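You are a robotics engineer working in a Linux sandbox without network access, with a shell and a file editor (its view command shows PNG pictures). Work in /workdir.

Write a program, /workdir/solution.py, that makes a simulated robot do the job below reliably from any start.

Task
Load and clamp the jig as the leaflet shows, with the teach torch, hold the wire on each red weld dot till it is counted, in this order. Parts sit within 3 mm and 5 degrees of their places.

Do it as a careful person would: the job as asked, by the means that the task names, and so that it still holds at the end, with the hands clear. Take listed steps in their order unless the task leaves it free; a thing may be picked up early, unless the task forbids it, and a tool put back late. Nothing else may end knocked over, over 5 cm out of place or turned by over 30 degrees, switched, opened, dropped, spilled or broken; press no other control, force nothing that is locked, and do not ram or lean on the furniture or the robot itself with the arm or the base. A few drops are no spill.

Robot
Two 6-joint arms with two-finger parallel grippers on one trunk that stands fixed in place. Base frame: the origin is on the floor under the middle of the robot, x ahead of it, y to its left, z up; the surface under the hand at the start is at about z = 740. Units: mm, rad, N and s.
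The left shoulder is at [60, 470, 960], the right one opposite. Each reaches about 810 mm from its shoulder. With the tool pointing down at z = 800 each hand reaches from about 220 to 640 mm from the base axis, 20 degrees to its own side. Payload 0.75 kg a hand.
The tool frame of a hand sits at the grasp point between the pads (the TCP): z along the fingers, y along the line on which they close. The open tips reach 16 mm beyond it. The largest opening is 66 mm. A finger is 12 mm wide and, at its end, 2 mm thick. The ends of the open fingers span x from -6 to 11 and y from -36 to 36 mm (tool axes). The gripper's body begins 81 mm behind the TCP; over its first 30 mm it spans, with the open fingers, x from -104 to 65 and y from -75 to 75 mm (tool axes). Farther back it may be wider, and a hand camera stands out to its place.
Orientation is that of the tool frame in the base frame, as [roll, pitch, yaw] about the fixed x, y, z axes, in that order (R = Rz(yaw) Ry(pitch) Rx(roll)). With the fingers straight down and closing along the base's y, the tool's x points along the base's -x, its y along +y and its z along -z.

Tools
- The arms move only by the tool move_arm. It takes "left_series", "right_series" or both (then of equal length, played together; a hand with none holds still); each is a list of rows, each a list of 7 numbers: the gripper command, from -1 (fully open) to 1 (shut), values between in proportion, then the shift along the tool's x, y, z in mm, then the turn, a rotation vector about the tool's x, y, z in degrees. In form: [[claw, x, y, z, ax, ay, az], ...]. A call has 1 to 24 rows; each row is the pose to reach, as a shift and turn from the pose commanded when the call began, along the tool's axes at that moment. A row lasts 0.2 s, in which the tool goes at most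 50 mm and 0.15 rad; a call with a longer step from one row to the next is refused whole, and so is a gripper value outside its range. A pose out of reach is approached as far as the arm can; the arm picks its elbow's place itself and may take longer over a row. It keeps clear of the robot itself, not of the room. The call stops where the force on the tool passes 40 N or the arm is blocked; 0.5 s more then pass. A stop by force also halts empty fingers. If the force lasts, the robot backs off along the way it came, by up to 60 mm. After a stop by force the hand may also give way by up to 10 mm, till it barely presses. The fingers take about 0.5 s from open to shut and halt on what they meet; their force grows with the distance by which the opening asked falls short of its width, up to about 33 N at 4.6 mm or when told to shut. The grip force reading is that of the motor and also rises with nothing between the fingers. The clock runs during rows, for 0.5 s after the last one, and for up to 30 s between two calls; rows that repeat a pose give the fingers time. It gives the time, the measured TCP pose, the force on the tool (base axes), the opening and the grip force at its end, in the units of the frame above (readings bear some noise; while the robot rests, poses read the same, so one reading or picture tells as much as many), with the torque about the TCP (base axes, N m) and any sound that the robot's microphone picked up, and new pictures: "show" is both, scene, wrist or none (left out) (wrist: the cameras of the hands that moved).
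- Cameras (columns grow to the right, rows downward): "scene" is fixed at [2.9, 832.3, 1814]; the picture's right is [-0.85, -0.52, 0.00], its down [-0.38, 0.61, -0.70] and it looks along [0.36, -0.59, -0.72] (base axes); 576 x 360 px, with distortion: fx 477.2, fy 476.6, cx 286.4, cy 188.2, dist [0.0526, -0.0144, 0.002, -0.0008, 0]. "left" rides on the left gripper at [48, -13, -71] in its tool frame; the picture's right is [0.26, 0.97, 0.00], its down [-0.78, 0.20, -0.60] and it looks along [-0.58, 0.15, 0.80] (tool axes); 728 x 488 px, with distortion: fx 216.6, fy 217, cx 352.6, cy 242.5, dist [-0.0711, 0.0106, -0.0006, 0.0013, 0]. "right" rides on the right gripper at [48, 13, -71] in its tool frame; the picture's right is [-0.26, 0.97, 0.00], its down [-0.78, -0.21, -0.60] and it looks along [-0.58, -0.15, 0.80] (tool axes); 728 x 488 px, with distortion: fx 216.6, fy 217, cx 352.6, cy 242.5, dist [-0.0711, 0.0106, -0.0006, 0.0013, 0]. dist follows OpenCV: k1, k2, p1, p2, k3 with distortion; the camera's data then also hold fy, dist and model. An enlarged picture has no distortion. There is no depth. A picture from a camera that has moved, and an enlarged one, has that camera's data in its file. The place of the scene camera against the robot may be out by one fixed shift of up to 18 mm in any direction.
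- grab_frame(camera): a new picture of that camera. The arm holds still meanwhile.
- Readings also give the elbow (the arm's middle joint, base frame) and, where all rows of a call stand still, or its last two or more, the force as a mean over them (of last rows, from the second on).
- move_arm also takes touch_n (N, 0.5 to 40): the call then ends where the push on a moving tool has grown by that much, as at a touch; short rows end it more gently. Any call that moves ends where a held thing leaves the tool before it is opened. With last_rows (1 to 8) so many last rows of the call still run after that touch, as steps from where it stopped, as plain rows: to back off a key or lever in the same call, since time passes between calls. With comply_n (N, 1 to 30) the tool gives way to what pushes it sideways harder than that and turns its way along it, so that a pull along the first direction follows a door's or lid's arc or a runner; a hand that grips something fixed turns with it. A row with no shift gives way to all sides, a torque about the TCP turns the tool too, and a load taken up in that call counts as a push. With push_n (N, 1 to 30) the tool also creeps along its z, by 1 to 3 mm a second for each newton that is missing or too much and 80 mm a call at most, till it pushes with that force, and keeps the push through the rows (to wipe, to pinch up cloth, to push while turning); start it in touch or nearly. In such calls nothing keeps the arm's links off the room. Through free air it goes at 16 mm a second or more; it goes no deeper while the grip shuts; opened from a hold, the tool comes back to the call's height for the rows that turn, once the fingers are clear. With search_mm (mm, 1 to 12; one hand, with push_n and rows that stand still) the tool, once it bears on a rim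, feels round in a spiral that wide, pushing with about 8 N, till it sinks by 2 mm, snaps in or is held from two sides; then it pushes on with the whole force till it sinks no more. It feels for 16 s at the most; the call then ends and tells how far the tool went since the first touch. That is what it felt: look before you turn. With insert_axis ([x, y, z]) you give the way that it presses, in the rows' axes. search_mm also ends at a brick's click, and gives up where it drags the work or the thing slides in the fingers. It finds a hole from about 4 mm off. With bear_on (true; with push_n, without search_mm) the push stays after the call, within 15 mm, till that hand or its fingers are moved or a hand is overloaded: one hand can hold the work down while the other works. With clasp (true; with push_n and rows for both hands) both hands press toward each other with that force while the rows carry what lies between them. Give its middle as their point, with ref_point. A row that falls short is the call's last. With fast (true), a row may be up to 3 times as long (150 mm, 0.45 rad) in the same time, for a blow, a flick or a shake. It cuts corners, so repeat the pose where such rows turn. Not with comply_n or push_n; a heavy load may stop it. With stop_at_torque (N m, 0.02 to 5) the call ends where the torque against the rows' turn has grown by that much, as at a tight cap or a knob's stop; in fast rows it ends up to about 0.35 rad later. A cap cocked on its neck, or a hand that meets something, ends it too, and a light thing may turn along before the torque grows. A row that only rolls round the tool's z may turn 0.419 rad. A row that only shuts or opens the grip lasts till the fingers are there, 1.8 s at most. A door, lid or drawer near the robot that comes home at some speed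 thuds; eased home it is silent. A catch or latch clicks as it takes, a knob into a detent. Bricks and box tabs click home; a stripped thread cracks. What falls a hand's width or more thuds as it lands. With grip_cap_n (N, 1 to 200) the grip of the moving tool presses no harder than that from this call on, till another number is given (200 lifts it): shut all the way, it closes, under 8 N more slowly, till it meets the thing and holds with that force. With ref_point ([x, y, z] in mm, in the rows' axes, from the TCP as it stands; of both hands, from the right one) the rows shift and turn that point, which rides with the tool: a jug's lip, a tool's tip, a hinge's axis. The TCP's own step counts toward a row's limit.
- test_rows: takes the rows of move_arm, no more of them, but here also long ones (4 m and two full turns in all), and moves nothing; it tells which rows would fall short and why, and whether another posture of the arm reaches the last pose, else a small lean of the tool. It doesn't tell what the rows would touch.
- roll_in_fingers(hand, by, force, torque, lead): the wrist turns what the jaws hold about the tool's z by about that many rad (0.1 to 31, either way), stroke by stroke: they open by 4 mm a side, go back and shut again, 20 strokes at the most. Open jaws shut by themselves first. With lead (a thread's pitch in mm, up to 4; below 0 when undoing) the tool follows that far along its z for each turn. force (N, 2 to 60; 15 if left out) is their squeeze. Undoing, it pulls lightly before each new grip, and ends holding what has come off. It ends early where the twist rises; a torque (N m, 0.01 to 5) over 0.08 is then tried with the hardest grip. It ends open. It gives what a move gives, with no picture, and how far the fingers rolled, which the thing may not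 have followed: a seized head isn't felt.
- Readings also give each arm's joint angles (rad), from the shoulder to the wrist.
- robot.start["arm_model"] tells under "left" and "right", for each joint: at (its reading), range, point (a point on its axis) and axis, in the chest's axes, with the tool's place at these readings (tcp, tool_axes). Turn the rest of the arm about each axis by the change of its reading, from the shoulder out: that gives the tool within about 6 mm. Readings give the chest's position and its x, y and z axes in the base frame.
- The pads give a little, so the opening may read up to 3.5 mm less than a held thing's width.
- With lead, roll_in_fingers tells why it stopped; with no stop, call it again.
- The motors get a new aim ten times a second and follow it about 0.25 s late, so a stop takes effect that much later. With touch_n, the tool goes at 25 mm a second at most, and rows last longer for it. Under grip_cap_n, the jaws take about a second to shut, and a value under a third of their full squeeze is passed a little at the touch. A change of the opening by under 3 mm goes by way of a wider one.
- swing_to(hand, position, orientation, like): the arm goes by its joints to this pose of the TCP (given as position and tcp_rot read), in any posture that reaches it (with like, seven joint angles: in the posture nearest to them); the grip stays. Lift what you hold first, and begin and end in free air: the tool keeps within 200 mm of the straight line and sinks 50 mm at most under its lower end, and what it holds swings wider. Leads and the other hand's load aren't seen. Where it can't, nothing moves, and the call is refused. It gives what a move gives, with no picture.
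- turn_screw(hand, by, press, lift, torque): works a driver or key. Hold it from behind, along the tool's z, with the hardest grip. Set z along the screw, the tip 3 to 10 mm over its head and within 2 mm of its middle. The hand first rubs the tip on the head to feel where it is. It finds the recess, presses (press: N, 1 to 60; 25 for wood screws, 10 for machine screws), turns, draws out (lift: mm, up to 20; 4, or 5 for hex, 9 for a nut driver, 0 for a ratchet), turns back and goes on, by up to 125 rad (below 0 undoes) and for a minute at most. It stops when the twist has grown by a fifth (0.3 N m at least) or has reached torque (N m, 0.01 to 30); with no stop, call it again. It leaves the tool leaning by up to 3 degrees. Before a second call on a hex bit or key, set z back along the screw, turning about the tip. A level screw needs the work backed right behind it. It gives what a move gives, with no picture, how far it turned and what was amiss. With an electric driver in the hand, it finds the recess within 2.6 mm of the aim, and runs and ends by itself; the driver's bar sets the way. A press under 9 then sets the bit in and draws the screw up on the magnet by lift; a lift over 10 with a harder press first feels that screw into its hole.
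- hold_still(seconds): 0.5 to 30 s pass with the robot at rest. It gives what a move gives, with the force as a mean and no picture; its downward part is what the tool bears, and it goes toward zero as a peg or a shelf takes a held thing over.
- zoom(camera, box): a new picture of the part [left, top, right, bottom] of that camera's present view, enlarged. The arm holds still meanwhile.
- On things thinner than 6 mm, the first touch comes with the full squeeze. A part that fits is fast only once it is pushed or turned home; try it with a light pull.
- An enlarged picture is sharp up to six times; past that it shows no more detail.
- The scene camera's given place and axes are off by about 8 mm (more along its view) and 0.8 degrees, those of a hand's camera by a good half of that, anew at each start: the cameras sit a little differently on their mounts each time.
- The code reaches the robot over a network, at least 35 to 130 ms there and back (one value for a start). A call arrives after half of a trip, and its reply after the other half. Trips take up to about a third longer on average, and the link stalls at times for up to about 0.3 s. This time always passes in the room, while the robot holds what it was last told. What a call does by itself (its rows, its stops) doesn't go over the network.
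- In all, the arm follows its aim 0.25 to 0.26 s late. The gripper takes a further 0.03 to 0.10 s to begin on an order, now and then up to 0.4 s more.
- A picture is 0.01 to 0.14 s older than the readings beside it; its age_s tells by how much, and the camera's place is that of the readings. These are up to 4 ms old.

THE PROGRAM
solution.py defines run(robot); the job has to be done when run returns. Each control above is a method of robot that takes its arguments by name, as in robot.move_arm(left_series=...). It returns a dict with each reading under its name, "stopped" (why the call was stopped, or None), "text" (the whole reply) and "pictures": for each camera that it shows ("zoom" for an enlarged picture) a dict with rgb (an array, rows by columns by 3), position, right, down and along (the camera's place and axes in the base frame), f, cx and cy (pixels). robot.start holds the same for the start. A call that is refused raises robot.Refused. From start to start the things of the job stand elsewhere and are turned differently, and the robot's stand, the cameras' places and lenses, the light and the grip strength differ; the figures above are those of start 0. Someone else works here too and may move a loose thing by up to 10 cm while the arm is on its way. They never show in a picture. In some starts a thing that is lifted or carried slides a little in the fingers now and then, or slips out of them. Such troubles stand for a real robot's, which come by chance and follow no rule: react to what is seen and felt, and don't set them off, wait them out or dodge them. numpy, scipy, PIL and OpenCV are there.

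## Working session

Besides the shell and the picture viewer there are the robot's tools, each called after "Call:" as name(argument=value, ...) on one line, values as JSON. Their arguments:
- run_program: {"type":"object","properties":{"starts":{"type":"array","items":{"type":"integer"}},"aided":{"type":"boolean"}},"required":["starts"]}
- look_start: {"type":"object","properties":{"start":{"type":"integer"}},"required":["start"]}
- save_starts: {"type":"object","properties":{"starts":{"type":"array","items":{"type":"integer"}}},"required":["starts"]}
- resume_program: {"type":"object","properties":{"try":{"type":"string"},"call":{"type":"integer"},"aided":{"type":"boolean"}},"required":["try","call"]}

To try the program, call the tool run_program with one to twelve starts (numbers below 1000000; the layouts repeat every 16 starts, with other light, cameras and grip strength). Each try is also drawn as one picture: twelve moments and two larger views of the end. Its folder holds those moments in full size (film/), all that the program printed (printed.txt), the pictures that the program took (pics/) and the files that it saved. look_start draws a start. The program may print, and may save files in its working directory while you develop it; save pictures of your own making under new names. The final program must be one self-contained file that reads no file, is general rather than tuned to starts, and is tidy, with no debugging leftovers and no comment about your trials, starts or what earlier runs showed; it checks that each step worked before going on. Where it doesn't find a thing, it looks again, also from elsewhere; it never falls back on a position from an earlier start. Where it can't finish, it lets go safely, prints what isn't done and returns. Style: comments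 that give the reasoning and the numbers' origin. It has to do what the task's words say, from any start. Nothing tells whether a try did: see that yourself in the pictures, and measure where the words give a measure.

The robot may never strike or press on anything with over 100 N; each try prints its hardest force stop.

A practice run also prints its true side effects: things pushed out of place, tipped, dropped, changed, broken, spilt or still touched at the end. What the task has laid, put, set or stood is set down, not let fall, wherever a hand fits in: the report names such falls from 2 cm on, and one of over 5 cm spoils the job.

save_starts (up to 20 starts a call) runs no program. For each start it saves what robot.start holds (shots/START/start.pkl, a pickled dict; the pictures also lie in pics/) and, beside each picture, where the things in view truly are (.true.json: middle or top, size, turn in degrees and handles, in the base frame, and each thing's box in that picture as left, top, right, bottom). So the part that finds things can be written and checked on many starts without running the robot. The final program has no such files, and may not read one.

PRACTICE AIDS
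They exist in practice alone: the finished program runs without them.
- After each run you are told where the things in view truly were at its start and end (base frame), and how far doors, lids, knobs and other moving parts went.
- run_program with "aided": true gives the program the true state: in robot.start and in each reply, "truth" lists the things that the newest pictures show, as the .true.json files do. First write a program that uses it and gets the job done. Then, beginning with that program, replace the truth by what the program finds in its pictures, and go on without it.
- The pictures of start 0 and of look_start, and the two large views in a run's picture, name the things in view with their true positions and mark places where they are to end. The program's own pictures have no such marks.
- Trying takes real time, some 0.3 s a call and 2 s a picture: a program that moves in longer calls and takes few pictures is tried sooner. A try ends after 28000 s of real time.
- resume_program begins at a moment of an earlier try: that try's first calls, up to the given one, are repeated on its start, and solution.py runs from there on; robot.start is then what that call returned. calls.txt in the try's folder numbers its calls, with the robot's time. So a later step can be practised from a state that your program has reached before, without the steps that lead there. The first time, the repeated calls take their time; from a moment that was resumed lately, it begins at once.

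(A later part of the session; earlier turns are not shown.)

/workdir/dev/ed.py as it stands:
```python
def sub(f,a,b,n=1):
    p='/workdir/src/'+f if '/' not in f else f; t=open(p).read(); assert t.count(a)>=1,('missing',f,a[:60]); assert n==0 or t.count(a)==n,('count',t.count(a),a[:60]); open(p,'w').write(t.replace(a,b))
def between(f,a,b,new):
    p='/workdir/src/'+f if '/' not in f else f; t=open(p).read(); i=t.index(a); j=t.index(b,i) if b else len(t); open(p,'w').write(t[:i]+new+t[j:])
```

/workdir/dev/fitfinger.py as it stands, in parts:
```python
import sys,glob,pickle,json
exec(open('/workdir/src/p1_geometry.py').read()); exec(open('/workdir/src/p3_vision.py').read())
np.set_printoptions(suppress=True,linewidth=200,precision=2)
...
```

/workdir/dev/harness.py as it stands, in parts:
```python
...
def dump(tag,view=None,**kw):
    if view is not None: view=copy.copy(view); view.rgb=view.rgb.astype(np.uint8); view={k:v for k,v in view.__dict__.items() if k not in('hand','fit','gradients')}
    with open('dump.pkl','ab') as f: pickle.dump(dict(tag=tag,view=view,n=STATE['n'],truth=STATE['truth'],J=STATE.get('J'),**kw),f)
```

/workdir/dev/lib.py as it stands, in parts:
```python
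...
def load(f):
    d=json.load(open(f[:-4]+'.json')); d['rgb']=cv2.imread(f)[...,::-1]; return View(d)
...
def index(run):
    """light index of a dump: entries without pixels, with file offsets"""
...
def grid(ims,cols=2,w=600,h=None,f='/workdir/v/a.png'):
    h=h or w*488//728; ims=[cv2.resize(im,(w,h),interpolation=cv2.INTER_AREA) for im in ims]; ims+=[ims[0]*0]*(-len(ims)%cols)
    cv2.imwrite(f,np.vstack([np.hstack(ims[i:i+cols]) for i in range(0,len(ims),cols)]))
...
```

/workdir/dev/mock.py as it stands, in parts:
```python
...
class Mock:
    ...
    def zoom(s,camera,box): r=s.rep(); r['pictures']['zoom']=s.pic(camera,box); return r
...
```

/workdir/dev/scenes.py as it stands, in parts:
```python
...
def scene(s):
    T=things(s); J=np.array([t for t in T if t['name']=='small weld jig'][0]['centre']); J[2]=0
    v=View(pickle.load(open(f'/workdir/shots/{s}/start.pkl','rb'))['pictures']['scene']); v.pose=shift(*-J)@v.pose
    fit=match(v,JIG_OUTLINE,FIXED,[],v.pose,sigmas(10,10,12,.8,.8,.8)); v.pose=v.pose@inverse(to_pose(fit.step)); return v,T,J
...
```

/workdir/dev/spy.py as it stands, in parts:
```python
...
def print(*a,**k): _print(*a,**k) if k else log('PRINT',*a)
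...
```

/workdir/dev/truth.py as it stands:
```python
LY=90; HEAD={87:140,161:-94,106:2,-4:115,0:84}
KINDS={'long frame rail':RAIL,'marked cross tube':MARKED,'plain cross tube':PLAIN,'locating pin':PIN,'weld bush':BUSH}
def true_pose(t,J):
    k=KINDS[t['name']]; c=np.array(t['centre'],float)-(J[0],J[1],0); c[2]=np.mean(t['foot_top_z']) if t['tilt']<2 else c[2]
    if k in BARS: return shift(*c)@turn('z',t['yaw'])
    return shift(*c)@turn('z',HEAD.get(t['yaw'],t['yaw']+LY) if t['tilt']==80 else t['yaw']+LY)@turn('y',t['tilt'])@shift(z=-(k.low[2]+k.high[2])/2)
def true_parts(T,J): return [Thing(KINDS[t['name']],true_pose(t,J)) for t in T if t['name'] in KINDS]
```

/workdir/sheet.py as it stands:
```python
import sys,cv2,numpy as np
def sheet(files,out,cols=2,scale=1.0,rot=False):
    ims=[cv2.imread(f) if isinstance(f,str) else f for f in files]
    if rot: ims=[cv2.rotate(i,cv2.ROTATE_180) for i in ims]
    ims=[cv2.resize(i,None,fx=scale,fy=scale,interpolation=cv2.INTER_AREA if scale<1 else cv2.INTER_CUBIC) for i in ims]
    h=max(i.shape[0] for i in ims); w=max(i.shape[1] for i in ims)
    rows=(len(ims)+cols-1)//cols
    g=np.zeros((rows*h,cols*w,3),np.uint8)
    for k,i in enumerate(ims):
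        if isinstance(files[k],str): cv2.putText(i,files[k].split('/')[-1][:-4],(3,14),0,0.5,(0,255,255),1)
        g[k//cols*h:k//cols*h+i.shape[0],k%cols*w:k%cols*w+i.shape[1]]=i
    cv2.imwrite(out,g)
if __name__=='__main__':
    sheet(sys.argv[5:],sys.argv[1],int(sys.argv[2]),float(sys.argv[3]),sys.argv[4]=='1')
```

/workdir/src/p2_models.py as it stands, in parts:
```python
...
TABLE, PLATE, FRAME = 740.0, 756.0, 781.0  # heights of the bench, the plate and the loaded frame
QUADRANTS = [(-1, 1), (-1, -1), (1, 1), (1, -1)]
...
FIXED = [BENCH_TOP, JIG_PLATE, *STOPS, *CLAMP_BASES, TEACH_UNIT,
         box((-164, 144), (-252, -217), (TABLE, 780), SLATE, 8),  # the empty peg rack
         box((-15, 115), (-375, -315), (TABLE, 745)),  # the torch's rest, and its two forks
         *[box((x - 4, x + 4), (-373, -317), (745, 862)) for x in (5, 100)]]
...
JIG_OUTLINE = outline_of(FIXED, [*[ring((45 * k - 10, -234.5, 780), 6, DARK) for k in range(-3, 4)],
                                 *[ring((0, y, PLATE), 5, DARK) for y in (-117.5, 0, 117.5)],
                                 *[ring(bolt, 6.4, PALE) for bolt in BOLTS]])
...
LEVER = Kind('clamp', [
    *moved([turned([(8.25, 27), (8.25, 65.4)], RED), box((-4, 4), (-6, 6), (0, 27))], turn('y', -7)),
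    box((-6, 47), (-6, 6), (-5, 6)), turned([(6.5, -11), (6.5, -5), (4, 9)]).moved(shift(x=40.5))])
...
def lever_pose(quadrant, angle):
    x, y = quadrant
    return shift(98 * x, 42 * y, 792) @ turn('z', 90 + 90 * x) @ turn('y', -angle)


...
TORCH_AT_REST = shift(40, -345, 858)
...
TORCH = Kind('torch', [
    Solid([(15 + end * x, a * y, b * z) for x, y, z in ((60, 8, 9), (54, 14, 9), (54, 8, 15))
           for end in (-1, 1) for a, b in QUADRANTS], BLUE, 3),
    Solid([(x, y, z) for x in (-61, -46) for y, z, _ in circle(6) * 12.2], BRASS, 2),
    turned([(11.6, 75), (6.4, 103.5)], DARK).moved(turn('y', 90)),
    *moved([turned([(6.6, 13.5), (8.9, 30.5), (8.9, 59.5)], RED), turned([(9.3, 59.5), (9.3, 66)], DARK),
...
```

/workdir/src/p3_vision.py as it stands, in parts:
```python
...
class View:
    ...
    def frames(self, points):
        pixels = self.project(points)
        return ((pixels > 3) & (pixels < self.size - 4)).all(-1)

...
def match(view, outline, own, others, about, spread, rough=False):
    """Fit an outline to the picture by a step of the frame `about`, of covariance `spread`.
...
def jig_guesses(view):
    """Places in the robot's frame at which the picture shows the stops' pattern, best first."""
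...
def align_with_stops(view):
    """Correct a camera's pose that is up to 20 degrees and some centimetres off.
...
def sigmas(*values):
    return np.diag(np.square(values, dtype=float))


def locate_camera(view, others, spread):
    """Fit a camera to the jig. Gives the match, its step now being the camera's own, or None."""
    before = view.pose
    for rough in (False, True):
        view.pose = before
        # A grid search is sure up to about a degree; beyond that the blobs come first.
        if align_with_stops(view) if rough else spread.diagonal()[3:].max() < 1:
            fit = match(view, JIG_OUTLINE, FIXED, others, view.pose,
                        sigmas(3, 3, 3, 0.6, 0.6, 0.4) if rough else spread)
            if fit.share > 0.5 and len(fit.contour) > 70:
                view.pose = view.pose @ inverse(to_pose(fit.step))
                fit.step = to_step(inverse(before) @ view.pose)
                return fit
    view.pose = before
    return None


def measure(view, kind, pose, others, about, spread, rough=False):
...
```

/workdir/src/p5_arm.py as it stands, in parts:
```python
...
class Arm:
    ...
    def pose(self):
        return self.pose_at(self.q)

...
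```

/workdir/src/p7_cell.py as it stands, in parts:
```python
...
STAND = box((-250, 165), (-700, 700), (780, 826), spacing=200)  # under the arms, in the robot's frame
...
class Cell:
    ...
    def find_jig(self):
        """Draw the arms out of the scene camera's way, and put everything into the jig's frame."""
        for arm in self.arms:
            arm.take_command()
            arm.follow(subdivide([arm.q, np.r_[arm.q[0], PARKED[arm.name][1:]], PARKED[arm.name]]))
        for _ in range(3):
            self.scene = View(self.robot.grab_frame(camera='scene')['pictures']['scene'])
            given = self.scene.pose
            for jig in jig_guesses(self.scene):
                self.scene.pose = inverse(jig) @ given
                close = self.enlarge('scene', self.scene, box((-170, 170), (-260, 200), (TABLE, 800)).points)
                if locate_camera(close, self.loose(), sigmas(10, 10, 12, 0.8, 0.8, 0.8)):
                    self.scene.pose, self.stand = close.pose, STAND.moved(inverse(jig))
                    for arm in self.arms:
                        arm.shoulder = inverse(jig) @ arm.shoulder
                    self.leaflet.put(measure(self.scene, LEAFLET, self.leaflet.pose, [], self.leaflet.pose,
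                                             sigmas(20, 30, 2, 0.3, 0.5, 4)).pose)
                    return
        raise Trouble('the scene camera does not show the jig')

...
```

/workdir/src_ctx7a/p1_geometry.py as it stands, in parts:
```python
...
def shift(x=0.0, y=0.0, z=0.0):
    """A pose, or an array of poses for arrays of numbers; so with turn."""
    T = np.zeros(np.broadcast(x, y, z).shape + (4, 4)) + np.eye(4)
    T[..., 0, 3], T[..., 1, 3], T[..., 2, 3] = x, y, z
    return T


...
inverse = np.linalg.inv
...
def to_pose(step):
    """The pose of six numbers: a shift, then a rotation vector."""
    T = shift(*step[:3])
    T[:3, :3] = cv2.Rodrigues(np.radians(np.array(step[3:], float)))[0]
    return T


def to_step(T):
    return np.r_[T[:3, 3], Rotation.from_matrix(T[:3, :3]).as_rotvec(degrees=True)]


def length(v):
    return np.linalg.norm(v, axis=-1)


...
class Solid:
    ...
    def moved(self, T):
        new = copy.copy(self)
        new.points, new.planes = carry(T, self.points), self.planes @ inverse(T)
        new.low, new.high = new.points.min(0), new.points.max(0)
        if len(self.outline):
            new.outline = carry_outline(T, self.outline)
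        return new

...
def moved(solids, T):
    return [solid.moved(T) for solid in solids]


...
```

```bash
cd /workdir; cat dev/harness.py dev/spy.py dev/lib.py dev/b_first.py dev/ed.py dev/lg; ls runs | tail -30
```

```text
# ---- development harness
import pickle, time, traceback
np.set_printoptions(suppress=True,linewidth=220,precision=2)
_LOG=open('log.txt','w'); _T0=time.time(); DUMP=[]; STATE={'truth':[], 'n':0}
def log(*a): print('[%d %d]'%(STATE['n'],time.time()-_T0),*a,file=_LOG,flush=True)
class Spy:
    def __init__(s,r):
        s._r=r; s.start=r.start; s.Refused=r.Refused; STATE['truth']=r.start.get('truth',[])
    def __getattr__(s,n):
        f=getattr(s._r,n)
        def call(**kw):
            if time.time()-_T0>STATE.get('limit',4500): raise KeyboardInterrupt('TIME')
            rep=f(**kw); STATE['n']+=1; STATE['t']=rep.get('time',STATE.get('t'))
            if rep.get('heard'): STATE['heard']=rep['heard']
            if rep.get('truth'): STATE['truth']=rep['truth']
            extra=[l for l in rep['text'].split('\n') if l and not l.startswith(('left_','right_','chest','time','truth'))] if n not in('zoom','grab_frame') else []
            extra=[l.split(' (the readings')[0] for l in extra if 'pics/' not in l and 'joints allow' not in l and not l.startswith('stops so far')]
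            if rep['stopped'] or extra: log('  !!',*dict.fromkeys([(rep['stopped'] or '').split(' (the readings')[0][:200]]+[l[:200] for l in extra]),{k:x for k,x in rep.items() if not k.startswith(('left','right','chest','text','truth','pict','time','stop'))} or '')
            return rep
        return call
def dump(tag,view=None,**kw):
    if view is not None: view=copy.copy(view); view.rgb=view.rgb.astype(np.uint8); view={k:v for k,v in view.__dict__.items() if k not in('hand','fit','gradients')}
    with open('dump.pkl','ab') as f: pickle.dump(dict(tag=tag,view=view,n=STATE['n'],truth=STATE['truth'],J=STATE.get('J'),**kw),f)
# ---- logging wrappers
JOINTS=[]
def err(A,B): return np.r_[(A-B)[:3,3],to_step(A@inverse(B))[3:]]
def tp(kind,near):
    c=[p for p in true_parts(STATE['truth'],STATE['J']) if p.kind is kind] if 'J' in STATE else []
    if not c: return ''
    mid=(0,0,(kind.low[2]+kind.high[2])/2); P=min(c,key=lambda p:length(carry(p.pose,mid)-carry(near,mid))).pose
    return 'T%s %.0f/%.0f'%(carry(near,mid)-carry(P,mid),tilt(near[:3,2]),tilt(P[:3,2]))
def wrap(o,n,f):
    old=o[n] if isinstance(o,dict) else getattr(o,n); new=lambda *a,**k:f(old,*a,**k)
    o.update({n:new}) if isinstance(o,dict) else setattr(o,n,new)
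def _things(c): return [(t.kind.name,next((a.load_pose for a in c.arms if a.held is t),t.pose)) for t in c.parts+c.levers+[c.torch,c.leaflet]]
def _look(old,c,a):
    STATE['cell']=c; v=old(c,a); dump(sys._getframe(2).f_code.co_name,v,tool=a.pose,gap=a.gap,side=a.name,things=_things(c)); return v
def _enl(old,c,cam,view,pts):
    v=old(c,cam,view,pts); a=[a for a in c.arms if a.name==cam]; dump('zoom',v,side=cam,things=_things(c),**(dict(tool=a[0].pose,gap=a[0].gap) if a else {})); return v
def _cal(old,a,v,o):
    p=a.pose; f=old(a,v,o); STATE['cal']='c(%s %.1f)'%('%.2f'%f.share if f else '-',length((a.pose-p)[:3,3])); return f
def desc(m):
    g=m.grip@shift(*FINGER_TIPS); return '%s%+.0f%s'%(m.arm.name[0],np.degrees(np.arctan2(-g[0,2],-g[2,2])),'@%.0f'%g[0,3] if m.part.kind in BARS else '')
def _plan(old,arms,part,slots,obs):
    m=old(arms,part,slots,obs); log('MOVE',part.kind.name,part.place.round(),'tilt %.0f'%tilt(part.pose[:3,2]),*((desc(m),'->',m.target[:3,3].round(),'cost %.0f'%m.cost) if m else ['NONE'])); return m
def _best(old,v,k,poses,o): f=old(v,k,poses,o); STATE.setdefault('best',[]).append(f); return f
def _meas(old,*a): f=old(*a); STATE['last']=f; STATE.setdefault('fits',[]).append(f.share); return f
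def _exam(old,c,a,part,**k):
    p=part.pose; STATE['best']=[]
    try: return old(c,a,part,**k)
    finally: log(' seat' if k else ' exam',STATE['cal'],*['%.2f'%f.share for f in STATE['best'][:1]],'mv %.1f'%distance_between(part.kind,p,part.pose),tp(part.kind,part.pose))
def _grip(old,c,a):
    p=a.load_pose; k=a.held.kind; STATE['fits']=[]; r=old(c,a); log(' grip',STATE['cal'],'%.2f/%d'%(max(STATE['fits']),len(STATE['fits'])),'mv %.1f'%distance_between(k,p,a.load_pose),a.load_pose[:3,3],tp(k,a.load_pose)); return r
def _send(old,a,aims,**k):
    b=a.aim,a.q
    try: return old(a,aims,**k)
    finally: JOINTS.append((a.name,STATE['n'],*b,np.array(list(aims))[-6:],a.q,a.held.kind.name if a.held else None,a.reply[a.name+'_contact_force'],a.pose))
def _reach(old,a,pose,tol,*p):
    n=STATE['n']
    try: old(a,pose,tol,*p)
    finally:
        STATE.setdefault('nudges',[]).append(STATE['n']-n-1)
        if STATE['n']-n>8: log('  reach',STATE['n']-n,np.array(a.miss(pose,*p)),a.q.round())
def _put(old,c,m,s):
    r=old(c,m,s)
    if not r: log(' PUT FAILED')
    return r
def _spot(old,c,a,v,th):
    had=list(c.parts); n=STATE['n']; old(c,a,v,th); new=[p for p in c.parts if p not in had]
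    if STATE['n']>n: log(' spot',a.name,STATE['cal'],'zooms',STATE['n']-n,*['%s%s%s'%(p.kind.name[:2],p.place[:2].round(),tp(p.kind,p.pose)) for p in new])
def _lever(old,c,a,v,k):
    STATE['fits']=[]; r=old(c,a,v,k); log('lever',QUADRANTS[k],STATE['cal'],'%.1f'%r,'%.2f'%max(STATE['fits']),[t['now'] for t in STATE['truth'] if 'now' in t]); return r
def _drag(old,*a): r=old(*a); log('DRAG',r[0].name,carry(r[1],FINGER_TIPS),carry(r[2],FINGER_TIPS)); return r
def _swing(old,c,l,a,tools,w): log(' swing',a.name,w,a.joints_for(tools[[0,-1]]).round().tolist()); return old(c,l,a,tools,w)
import sys
for _o,_n,_f in ((Cell,'look',_look),(Cell,'enlarge',_enl),(Cell,'spot_parts',_spot),(Arm,'calibrate',_cal),(Arm,'send',_send),(Arm,'reach',_reach)): wrap(_o,_n,_f)
for _n,_f in (('plan_move',_plan),('measure',_meas),('best_fit',_best),('plan_drag',_drag),('swing_lever',_swing),('examine',_exam),('check_grip',_grip),('put',_put),('read_lever',_lever)): wrap(globals(),_n,_f)
_print=print
def print(*a,**k): _print(*a,**k) if k else log('PRINT',*a)
def attempt(f,*a):
    try: f(*a); return True
    except (Exception,KeyboardInterrupt): log(traceback.format_exc()[-700:]); _print(traceback.format_exc()[-120:])
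    finally: pickle.dump(JOINTS,open('joints.pkl','wb'))
def resumed(robot):
    """Set up as at a start, from a loaded jig."""
    if robot.start['time']<5: return False
    for n,p in (('left',[286.0,250.7,1052.4]),('right',[320.6,-317.9,1099.8])):
        if robot.start[n+'_position'][2]<950: robot.move_arm(**{n+'_series':[[-1,0,0,-25*k,0,0,0] for k in range(1,5)]})
    for n,p in sorted((('left',[286.0,250.7,1052.4]),('right',[320.6,-317.9,1099.8])),key=lambda a:-robot.start[a[0]+'_position'][0]):
        robot.swing_to(hand=n,position=p,orientation=[3.14,0,3.14],like=[.7 if n=='left' else .53,-.1,0,1.6,0,1.7,.7 if n=='left' else .53])
    robot.start=robot.move_arm(left_series=[[-1,0,0,0,0,0,0]]*4,right_series=[[-1,0,0,0,0,0,0]]*4,show='both'); return True
def tt(): return [((np.array(t['centre'])-STATE['J']*(1,1,0)),t['yaw'],t['tilt']) for t in STATE['truth'] if t['name'].endswith('torch')] if 'J' in STATE else ''
import glob,pickle,json,sys,time,os
for _f in sorted(glob.glob('/workdir/src/p*.py')): exec(compile(open(_f).read(),_f,'exec'))
np.set_printoptions(suppress=True,linewidth=200,precision=2)
sys.path.insert(0,'/workdir')
from sheet import sheet
def load(f):
    d=json.load(open(f[:-4]+'.json')); d['rgb']=cv2.imread(f)[...,::-1]; return View(d)
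def draw(view,items,box=None,k=1):
    im=np.ascontiguousarray(view.rgb[...,::-1].astype(np.uint8))
    if box is None: box=(0,0,*view.size)
    im=cv2.resize(im[box[1]:box[3],box[0]:box[2]],None,fx=k,fy=k,interpolation=cv2.INTER_CUBIC)
    for pts,col in items:
        for u in (view.project(pts)-box[:2]+.5)*k:
            if 0<=u[0]<im.shape[1] and 0<=u[1]<im.shape[0]: im[int(u[1]),int(u[0])]=col
    return im
exec(open('/workdir/dev/truth.py').read())
def dumps(d):
    out=[]
    with open(f'/workdir/runs/{d}/dump.pkl','rb') as f:
        while True:
            try: x=pickle.load(f)
            except Exception: break
            if x['view']:
                v=View.__new__(View); v.gradients={}; v.__dict__.update(x['view']); v.rgb=v.rgb.astype(np.float32); v.hand=moved(finger_pair(FINGER,x['gap'])+HAND_BODY[:1],x['tool']) if 'tool' in x else []; x['view']=v
            out.append(x)
    return out
KN={k.name:k for k in (RAIL,PLAIN,MARKED,PIN,BUSH,LEVER,TORCH,LEAFLET)}
def show(d,box=None,k=1):
    v=d['view']; th=[Thing(KN[n],p) for n,p in d['things']]; so=FIXED+sum([t.solids for t in th],[]); items=[]
    if d.get('kind'): t=Thing(KN[d['kind']],d['pose']); so=so+t.solids; items.append((v.contour(carry_outline(t.pose,t.kind.outline),so)[:,0],(255,0,255)))
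    items.append((v.contour(JIG_OUTLINE,so)[:,0],(0,255,0)))
    for t in th: items.append((v.contour(carry_outline(t.pose,t.kind.outline),so)[:,0],(255,255,0)))
    im=draw(v,[i for i in items if len(i[0])],box,k); cv2.putText(im,'%d %s'%(d['n'],d['tag']),(3,im.shape[0]-5),0,.5,(0,255,255)); return im
def plotj(C,Q,f='/workdir/v/a.png',sc=(45,18,45,45,45,45),W=1300):
    im=np.full((780,W,3),255,np.uint8)
    for k in range(6):
        for A,col in((C,(200,0,0)),(Q,(0,0,200))):
            y=65+130*k-(A[:,k]-np.median(Q[:,k]))*sc[k]
            pts=np.c_[np.arange(len(y))*(W-10)/len(y)+5,y].astype(np.int32); cv2.polylines(im,[pts],False,col,1)
            for p in pts: cv2.circle(im,tuple(map(int,p)),2,col,-1)
    cv2.imwrite(f,im)
def index(run):
    """light index of a dump: entries without pixels, with file offsets"""
    p=f'/workdir/runs/{run}/index.pkl'
    if os.path.exists(p): return pickle.load(open(p,'rb'))
    out=[]
    with open(f'/workdir/runs/{run}/dump.pkl','rb') as f:
        while True:
            o=f.tell()
            try: x=pickle.load(f)
            except Exception: break
            x['off']=o; x['run']=run; x['i']=len(out)
            if x['view']: x['view']={k:v for k,v in x['view'].items() if k!='rgb'}
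            out.append(x)
    pickle.dump(out,open(p,'wb')); return out
def get(e,pixels=True):
    x=dict(e)
    if pixels:
        with open(f'/workdir/runs/{e["run"]}/dump.pkl','rb') as f: f.seek(e['off']); x['view']=pickle.load(f)['view']
    v=View.__new__(View); v.gradients={}; v.__dict__.update(x['view'])
    if pixels: v.rgb=v.rgb.astype(np.float32)
    v.hand=moved(finger_pair(FINGER,x['gap'])+HAND_BODY[:1],x['tool']) if 'tool' in x else []; x['view']=v; return x
def at(run,n): return get(min(index(run),key=lambda e:abs(e['n']-n)))
def tr(run,a,b):
    with np.printoptions(precision=1):
        for nm,n,aim0,q0,aims,q,held,F,pose in pickle.load(open(f'/workdir/runs/{run}/joints.pkl','rb')):
            if a<=n<=b: print(' '.join(str((n,nm[0],'aim',str(aims[-1]),'q-aim',str(q-aims[-1]),'F',str(np.array(F).round()),'tip',str(carry(pose,FINGER_TIPS)))).replace("'",'').replace(',','').split())[1:-1])
def grid(ims,cols=2,w=600,h=None,f='/workdir/v/a.png'):
    h=h or w*488//728; ims=[cv2.resize(im,(w,h),interpolation=cv2.INTER_AREA) for im in ims]; ims+=[ims[0]*0]*(-len(ims)%cols)
    cv2.imwrite(f,np.vstack([np.hstack(ims[i:i+cols]) for i in range(0,len(ims),cols)]))
def raw(d): return np.ascontiguousarray(d['view'].rgb[...,::-1].astype(np.uint8))
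# first-look calibration with large artificial errors
import sys; sys.path.insert(0,'/workdir/dev')
from lib import *
rng=np.random.default_rng(1); res=[]; t0=time.time()
for run in sorted(x.split('/')[-2] for x in glob.glob('/workdir/runs/01[36]_*/dump.pkl'))[int(sys.argv[1])::2]:
    I=[e for e in index(run) if e['tag']!='zoom']; out=[]
    for side in ('left','right'):
        E=[e for e in I if e['side']==side][:1]
        for e in E:
            d=get(e); v=d['view']; so=sum([Thing(KN[a],p).solids for a,p in d['things'] if a in('clamp','torch','leaflet')],[]); P0=v.pose; H0=v.hand
            def tryit(P):
                v.pose=P; v.hand=moved(H0,P@inverse(P0)); return locate_camera(v,so,sigmas(20,20,20,4,4,4))
            f=tryit(P0); Pt=v.pose; s='%s %s%s '%(side[0],f and round(f.share,2),f.step.round() if f and length(f.step)>3 else '')
            for k in range(6 if f else 0):
                ang=(6,9,12,14,16,18)[k]; g=tryit(Pt@shift(z=-130)@to_pose(np.r_[rng.normal(0,14,3),unit(rng.normal(size=3))*ang])@shift(z=130))
                s+='-' if not g else '+' if length((v.pose-Pt)[:3,3])<3 else 'X(%.0f %.2f)'%(length((v.pose-Pt)[:3,3]),g.share)
            out.append(s)
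    print(run,*out)
print(time.time()-t0)
def sub(f,a,b,n=1):
    p='/workdir/src/'+f if '/' not in f else f; t=open(p).read(); assert t.count(a)>=1,('missing',f,a[:60]); assert n==0 or t.count(a)==n,('count',t.count(a),a[:60]); open(p,'w').write(t.replace(a,b))
def between(f,a,b,new):
    p='/workdir/src/'+f if '/' not in f else f; t=open(p).read(); i=t.index(a); j=t.index(b,i) if b else len(t); open(p,'w').write(t[:i]+new+t[j:])
#!/usr/bin/env python3
import re,sys
t=open((sys.argv[1] if '/' in sys.argv[1] else '/workdir/runs/'+sys.argv[1])+'/log.txt').read()
t=re.sub(r'np\.\w+\(([^)]*)\)',r'\1',t)
t=re.sub(r'\[[-\d. ]+\]',lambda m:'['+' '.join(('%.1f'%float(x)).replace('-0.0','0').replace('.0','').replace('0.','.') if abs(float(x))<.95 else ('%.1f'%float(x)).replace('.0','') for x in m.group()[1:-1].split())+']',t); t=re.sub(r' +',' ',t); t=re.sub(r'^\[(\d+) \d+\]',r'\1',t,flags=re.M)
print("\n".join(l for l in t.split("\n") if not re.search(r"None (left|right) joints allow[^|]*$|None stops so far[^|]*$",l)))
010_start0
010_start1
010_start10
010_start13
010_start14
010_start2
010_start6
010_start9
012_start16
012_start25
012_start26
012_start29
013_start16
013_start25
013_start26
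013_start29
014_start16
015_start16
016_start101
016_start102
016_start103
016_start105
016_start106
016_start107
016_start109
016_start110
016_start111
016_start113
016_start114
016_start115
```

```bash
cd /workdir; ls runs/016_start105 runs/016_start105/pics | head -30; ls runs/016_start113/pics | head; cat runs/016_start113/pics/*scene*.json | head -c 900; ls shots | head -50
```

```text
runs/016_start105:
dump.pkl
index.pkl
log.txt
pics
printed.txt
solution.py

runs/016_start105/pics:
000_left.json
000_left.png
000_right.json
000_right.png
000_scene.json
000_scene.png
009_scene.json
009_scene.png
010_zoom.json
010_zoom.png
014_left.json
014_left.png
015_zoom.json
015_zoom.png
016_zoom.json
016_zoom.png
018_zoom.json
018_zoom.png
019_zoom.json
019_zoom.png
020_zoom.json
000_left.json
000_left.png
000_right.json
000_right.png
000_scene.json
000_scene.png
009_scene.json
009_scene.png
010_zoom.json
010_zoom.png
{"position": [-125.9, -1315.9, 2054.4], "right": [0.8746, -0.4848, 0.0], "down": [-0.3275, -0.5908, -0.7374], "along": [0.3575, 0.6449, -0.6755], "f": 498.4, "cx": 286.4, "cy": 188.2, "fy": 497.7, "dist": [0.0526, -0.0144, 0.002, -0.0008, 0], "model": "radial", "age_s": 0.097}{"position": [-125.9, -1315.9, 2054.4], "right": [0.8746, -0.4848, 0.0], "down": [-0.3275, -0.5908, -0.7374], "along": [0.3575, 0.6449, -0.6755], "f": 498.4, "cx": 286.4, "cy": 188.2, "fy": 497.7, "dist": [0.0526, -0.0144, 0.002, -0.0008, 0], "model": "radial", "age_s": 0.108}0
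1
10
11
12
13
14
15
17
18
2
26
27
29
3
33
34
4
42
43
45
5
6
7
8
9
```

```bash
cd /workdir/dev; export OMP_NUM_THREADS=1 OPENBLAS_NUM_THREADS=1; cat > b_jig.py <<'E'
import sys; sys.path.insert(0,'/workdir/dev')
from lib import *
so=[s for q in QUADRANTS for s in moved(LEVER.solids,lever_pose(q,100))]+moved(TORCH.solids,TORCH_AT_REST)
for run in sorted(x.split('/')[-2] for x in glob.glob('/workdir/runs/01[0236]_*/dump.pkl')):
    P=sorted(glob.glob(f'/workdir/runs/{run}/pics/*.png')); z=[p for p in P if 'zoom' in p]
    if not z: continue
    s=[p for p in P if 'scene' in p and p<z[0]][-1]
    J=index(run)[0]['J']; sc=load(s); cl=load(z[0]); given=sc.pose
    jig=jig_guesses(sc)[0]; out=[run,given[:3,3].round(),'guess',(jig[:2,3]-J[:2])]
    for mode in (0,1):
        cl.pose=inverse(jig)@given
        if mode==0: f=locate_camera(cl,so,sigmas(10,10,12,.8,.8,.8))
        else:
            cl.pose=P1
            about=shift(0,0,PLATE)
            for _ in range(2):
                f=match(cl,JIG_OUTLINE,FIXED,so,about,sigmas(5,5,5,1,1,.5)); cl.pose=about@inverse(to_pose(f.step))@inverse(about)@cl.pose
        P1=cl.pose
        out+=['| %.2f'%f.share if f else '-',(given[:3,3]-cl.pose[:3,3]-J*(1,1,0)).round(),to_step(cl.pose@inverse(given))[3:].round(1)]
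    print(*out)
E
python3 b_jig.py
```

```text
010_start0 [   3.  832. 1814.] guess [  4. -14.] | 0.88 [ -4.  -2. -13.] [0.6 0.5 0.1] | 0.88 [ -5.  -2. -14.] [0.6 0.6 0.1]
010_start1 [  -4.  706. 1816.] guess [-10. -14.] - [-10. -14.   0.] [0. 0. 0.] | 0.00 [-10. -14.   0.] [0. 0. 0.]
010_start10 [  18.  837. 1380.] guess [-18.   8.] | 0.84 [ -2.  -2. -13.] [-0.3  0.5  1.1] | 0.84 [ -2.  -2. -13.] [-0.3  0.5  1.1]
010_start13 [ -41. 1058. 1543.] guess [-2.  4.] | 0.86 [-2.  8.  2.] [-0.4  1.   0.9] | 0.86 [-2.  8.  2.] [-0.4  1.   0.9]
010_start14 [ 189. -452. 1688.] guess [-20. -20.] - [-20. -20.   0.] [-0. -0.  0.] | 0.00 [-20. -20.   0.] [-0. -0.  0.]
010_start2 [ 154.  710. 1380.] guess [-14.  28.] | 0.86 [-2.  6. -6.] [-0.3 -0.7 -0.2] | 0.86 [-2.  6. -6.] [-0.3 -0.7 -0.2]
010_start6 [ 192.  688. 1483.] guess [ 4. 24.] | 0.81 [ 6.  2. -2.] [-0.6 -0.1 -0.4] | 0.82 [ 6.  2. -2.] [-0.6 -0.1 -0.5]
010_start9 [  83. -795. 1407.] guess [-22. -10.] | 0.83 [-6. -4. -7.] [-0.  -0.3 -0.5] | 0.83 [-6. -4. -7.] [-0.  -0.4 -0.5]
013_start16 [-398.  894. 2101.] guess [ 8. -8.] | 0.77 [ 5.  1. -7.] [ 0.5  0.  -0.2] | 0.77 [ 5.  1. -8.] [ 0.5  0.  -0.2]
013_start25 [ 207.  661. 1525.] guess [14.  4.] | 0.86 [  3. -10. -20.] [ 0.4  0.5 -0.7] | 0.86 [  3. -10. -21.] [ 0.4  0.5 -0.7]
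013_start26 [ 128.  705. 1591.] guess [14. -6.] | 0.85 [11. -4.  5.] [-0.2  0.4  0.4] | 0.85 [11. -4.  5.] [-0.2  0.4  0.4]
013_start29 [ 236.  823. 1411.] guess [ 0. -6.] | 0.84 [  2. -15.  -6.] [ 0.1 -0.  -0.2] | 0.84 [  2. -15.  -6.] [ 0.1 -0.  -0.2]
016_start101 [-126. -719. 1947.] guess [ -4. -12.] | 0.83 [ 8. 10. -3.] [ 0.3 -0.6  0.8] | 0.83 [ 9. 11. -1.] [ 0.3 -0.7  0.8]
016_start102 [ 183.  533. 1635.] guess [6. 8.] | 0.83 [  2. -13.  -8.] [-0.6  0.4 -0.3] | 0.84 [  2. -13.  -8.] [-0.6  0.4 -0.3]
016_start103 [ 239. -413. 1661.] guess [-10.   2.] | 0.85 [-4.  5.  9.] [ 0.3 -0.4  0. ] | 0.85 [-3.  5.  9.] [ 0.3 -0.5  0. ]
016_start105 [-488.  805. 2100.] guess [-74.  44.] | 0.67 [-13.  -3. -12.] [-0.5 -1.4 -0.2] | 0.66 [-2. -4. -5.] [-0.6 -1.8 -0.1]
016_start106 [ -24. 1126. 1599.] guess [-8. 18.] | 0.84 [-8. 13.  6.] [-0.2 -0.1 -0.1] | 0.84 [-9. 13.  6.] [-0.2 -0.1 -0.1]
016_start107 [   78. -1260.  1574.] guess [4. 4.] | 0.83 [-3.  2. -3.] [-0.4 -0.3  0.6] | 0.83 [-3.  2. -3.] [-0.4 -0.3  0.6]
016_start109 [ 176. -841. 1676.] guess [-20. -18.] | 0.85 [ -8.  -1. -11.] [ 0.2 -0.1 -0.4] | 0.85 [ -8.  -1. -11.] [ 0.2 -0.1 -0.4]
016_start110 [   4. -349. 1674.] guess [ 12. -12.] | 0.88 [  8.   5. -10.] [0.3 0.4 0.8] | 0.88 [  7.   6. -11.] [0.3 0.4 0.8]
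016_start111 [   91. -1197.  1638.] guess [-10.   8.] | 0.86 [-7. -2.  1.] [-0.4 -0.4  0.1] | 0.86 [-7. -2.  1.] [-0.4 -0.4  0.1]
016_start113 [ -126. -1316.  2054.] guess [-22. -58.] | 0.75 [  7. -31.  -6.] [ 0.4 -0.6 -0.2] | 0.84 [  0. -16.  -4.] [ 0.9 -0.4 -0. ]
016_start114 [ 167. -780. 1405.] guess [-14. -26.] | 0.84 [  8.   3. -15.] [ 0.5 -0.5 -0.5] | 0.86 [  8.   3. -14.] [ 0.5 -0.5 -0.5]
016_start115 [ 247.  707. 1422.] guess [  0. -14.] | 0.85 [-3. -2. -3.] [0.6 0.2 0. ] | 0.85 [-4. -2. -3.] [0.7 0.2 0. ]
```

```bash
cd /workdir/dev; export OMP_NUM_THREADS=1 OPENBLAS_NUM_THREADS=1; cp -r ../src ../src_ctx8a; cat > e1.py <<'E'
from ed import *
between('p3_vision.py','''        if align_with_stops(view) if rough else''','''    view.pose = before
    return None''','''        if align_with_stops(view) if rough else spread.diagonal()[3:].max() < 1:
            for _ in range(4):  # a fit is held back toward where it began, so a long step calls for another
                fit = match(view, JIG_OUTLINE, FIXED, others, view.pose,
                            sigmas(3, 3, 3, 0.6, 0.6, 0.4) if rough else spread)
                view.pose = view.pose @ inverse(to_pose(fit.step))
                if length(fit.step[:3]) < 2:
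                    break
            if fit.share > 0.5 and len(fit.contour) > 70:
                fit.step = to_step(inverse(before) @ view.pose)
                return fit
''')
sub('p7_cell.py','''                    self.scene.pose, self.stand = close.pose, STAND.moved(inverse(jig))
                    for arm in self.arms:
                        arm.shoulder = inverse(jig) @ arm.shoulder
''','''                    # The jig stands square to the robot. At this distance the camera's given place
                    # is far better than its given axes, so the place alone ties the two frames.
                    base = shift(*(close.pose - given)[:2, 3])
                    self.scene.pose, self.stand = close.pose, STAND.moved(base)
                    for arm in self.arms:
                        arm.shoulder = base @ arm.shoulder
''')
E
python3 e1.py; sed -i 's/for mode in (0,1)/for mode in (0,)/' b_jig.py; python3 b_jig.py & python3 b_first.py 0 > /tmp/f0; wait; python3 b_first.py 1 > /tmp/f1; cat /tmp/f0 /tmp/f1
```

```text
010_start0 [   3.  832. 1814.] guess [  4. -14.] | 0.88 [ -5.  -2. -14.] [0.6 0.6 0.1]
010_start1 [  -4.  706. 1816.] guess [-10. -14.] - [-10. -14.   0.] [0. 0. 0.]
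010_start10 [  18.  837. 1380.] guess [-18.   8.] | 0.84 [ -2.  -2. -13.] [-0.3  0.5  1.1]
010_start13 [ -41. 1058. 1543.] guess [-2.  4.] | 0.86 [-2.  8.  2.] [-0.4  1.   0.9]
010_start14 [ 189. -452. 1688.] guess [-20. -20.] - [-20. -20.   0.] [-0. -0.  0.]
010_start2 [ 154.  710. 1380.] guess [-14.  28.] | 0.86 [-2.  6. -6.] [-0.3 -0.7 -0.2]
010_start6 [ 192.  688. 1483.] guess [ 4. 24.] | 0.82 [ 6.  2. -2.] [-0.6 -0.1 -0.5]
010_start9 [  83. -795. 1407.] guess [-22. -10.] | 0.83 [-6. -4. -7.] [-0.  -0.4 -0.5]
013_start16 [-398.  894. 2101.] guess [ 8. -8.] | 0.77 [ 5.  1. -8.] [ 0.5  0.  -0.2]
013_start25 [ 207.  661. 1525.] guess [14.  4.] | 0.86 [  3. -10. -21.] [ 0.4  0.5 -0.7]
013_start26 [ 128.  705. 1591.] guess [14. -6.] | 0.85 [11. -4.  5.] [-0.2  0.4  0.4]
013_start29 [ 236.  823. 1411.] guess [ 0. -6.] | 0.84 [  2. -15.  -6.] [ 0.1 -0.  -0.2]
016_start101 [-126. -719. 1947.] guess [ -4. -12.] | 0.83 [ 9. 11. -2.] [ 0.3 -0.7  0.8]
016_start102 [ 183.  533. 1635.] guess [6. 8.] | 0.84 [  2. -13.  -8.] [-0.6  0.4 -0.3]
016_start103 [ 239. -413. 1661.] guess [-10.   2.] | 0.85 [-3.  5.  9.] [ 0.3 -0.5  0. ]
016_start105 [-488.  805. 2100.] guess [-74.  44.] | 0.66 [-2. -3. -5.] [-0.5 -1.8 -0.1]
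016_start106 [ -24. 1126. 1599.] guess [-8. 18.] | 0.84 [-9. 13.  6.] [-0.2 -0.1 -0.1]
016_start107 [   78. -1260.  1574.] guess [4. 4.] | 0.83 [-3.  2. -3.] [-0.4 -0.3  0.6]
016_start109 [ 176. -841. 1676.] guess [-20. -18.] | 0.85 [ -8.  -1. -11.] [ 0.2 -0.1 -0.4]
016_start110 [   4. -349. 1674.] guess [ 12. -12.] | 0.88 [  7.   6. -10.] [0.3 0.4 0.8]
016_start111 [   91. -1197.  1638.] guess [-10.   8.] | 0.86 [-7. -2.  1.] [-0.4 -0.4  0.1]
016_start113 [ -126. -1316.  2054.] guess [-22. -58.] | 0.84 [  0. -16.  -4.] [ 0.9 -0.4 -0. ]
016_start114 [ 167. -780. 1405.] guess [-14. -26.] | 0.86 [  8.   3. -14.] [ 0.5 -0.5 -0.5]
016_start115 [ 247.  707. 1422.] guess [  0. -14.] | 0.85 [-4. -2. -3.] [0.7 0.2 0. ]
013_start16 l 0.84 +++++- r 0.85 ++++++
013_start26 l 0.84 ++++++ r 0.86 ++-++-
016_start101 l 0.84 ++++++ r 0.8 +++-X(3 0.68)+
016_start103 l 0.81 ++++++ r 0.87 ++++++
016_start106 l 0.83 ++++++
016_start109 l 0.83 ++++++ r 0.84 ++++X(7 0.78)+
016_start111 l 0.83 ++++++ r 0.85 ++++++
016_start114 l 0.86 ++++++
16.108258485794067
013_start25 l 0.76 +++++- r 0.85 ++++++
013_start29 l 0.87 ++++++ r 0.86 ++-++-
016_start102 l 0.79 ++++++ r 0.85 +++X(4 0.83)-+
016_start105 l 0.77[76. 46.  8.  2.  1.  4.] X(3 0.69)X(3 0.67)X(3 0.69)X(3 0.67)X(3 0.67)X(5 0.64)
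016_start107 l 0.79 ++++-+ r 0.83 ++++X(4 0.81)+
016_start110 l 0.85 ++++++
016_start113 l 0.68[ 49. -44.  26.  -1.  -3.   1.] ++++++ r None 
016_start115 l 0.83 ++++++
13.227268934249878
```

```bash
cd /workdir/dev; export OMP_NUM_THREADS=1 OPENBLAS_NUM_THREADS=1; cat > t.py <<'E'
from lib import *
ims=[]
for run in ('010_start1','010_start14','016_start105','016_start113'):
    z=sorted(glob.glob(f'/workdir/runs/{run}/pics/*zoom.png'))[0]; ims.append(cv2.imread(z))
grid(ims,2,576,360)
E
python3 t.py
```

```text
(no output)
```

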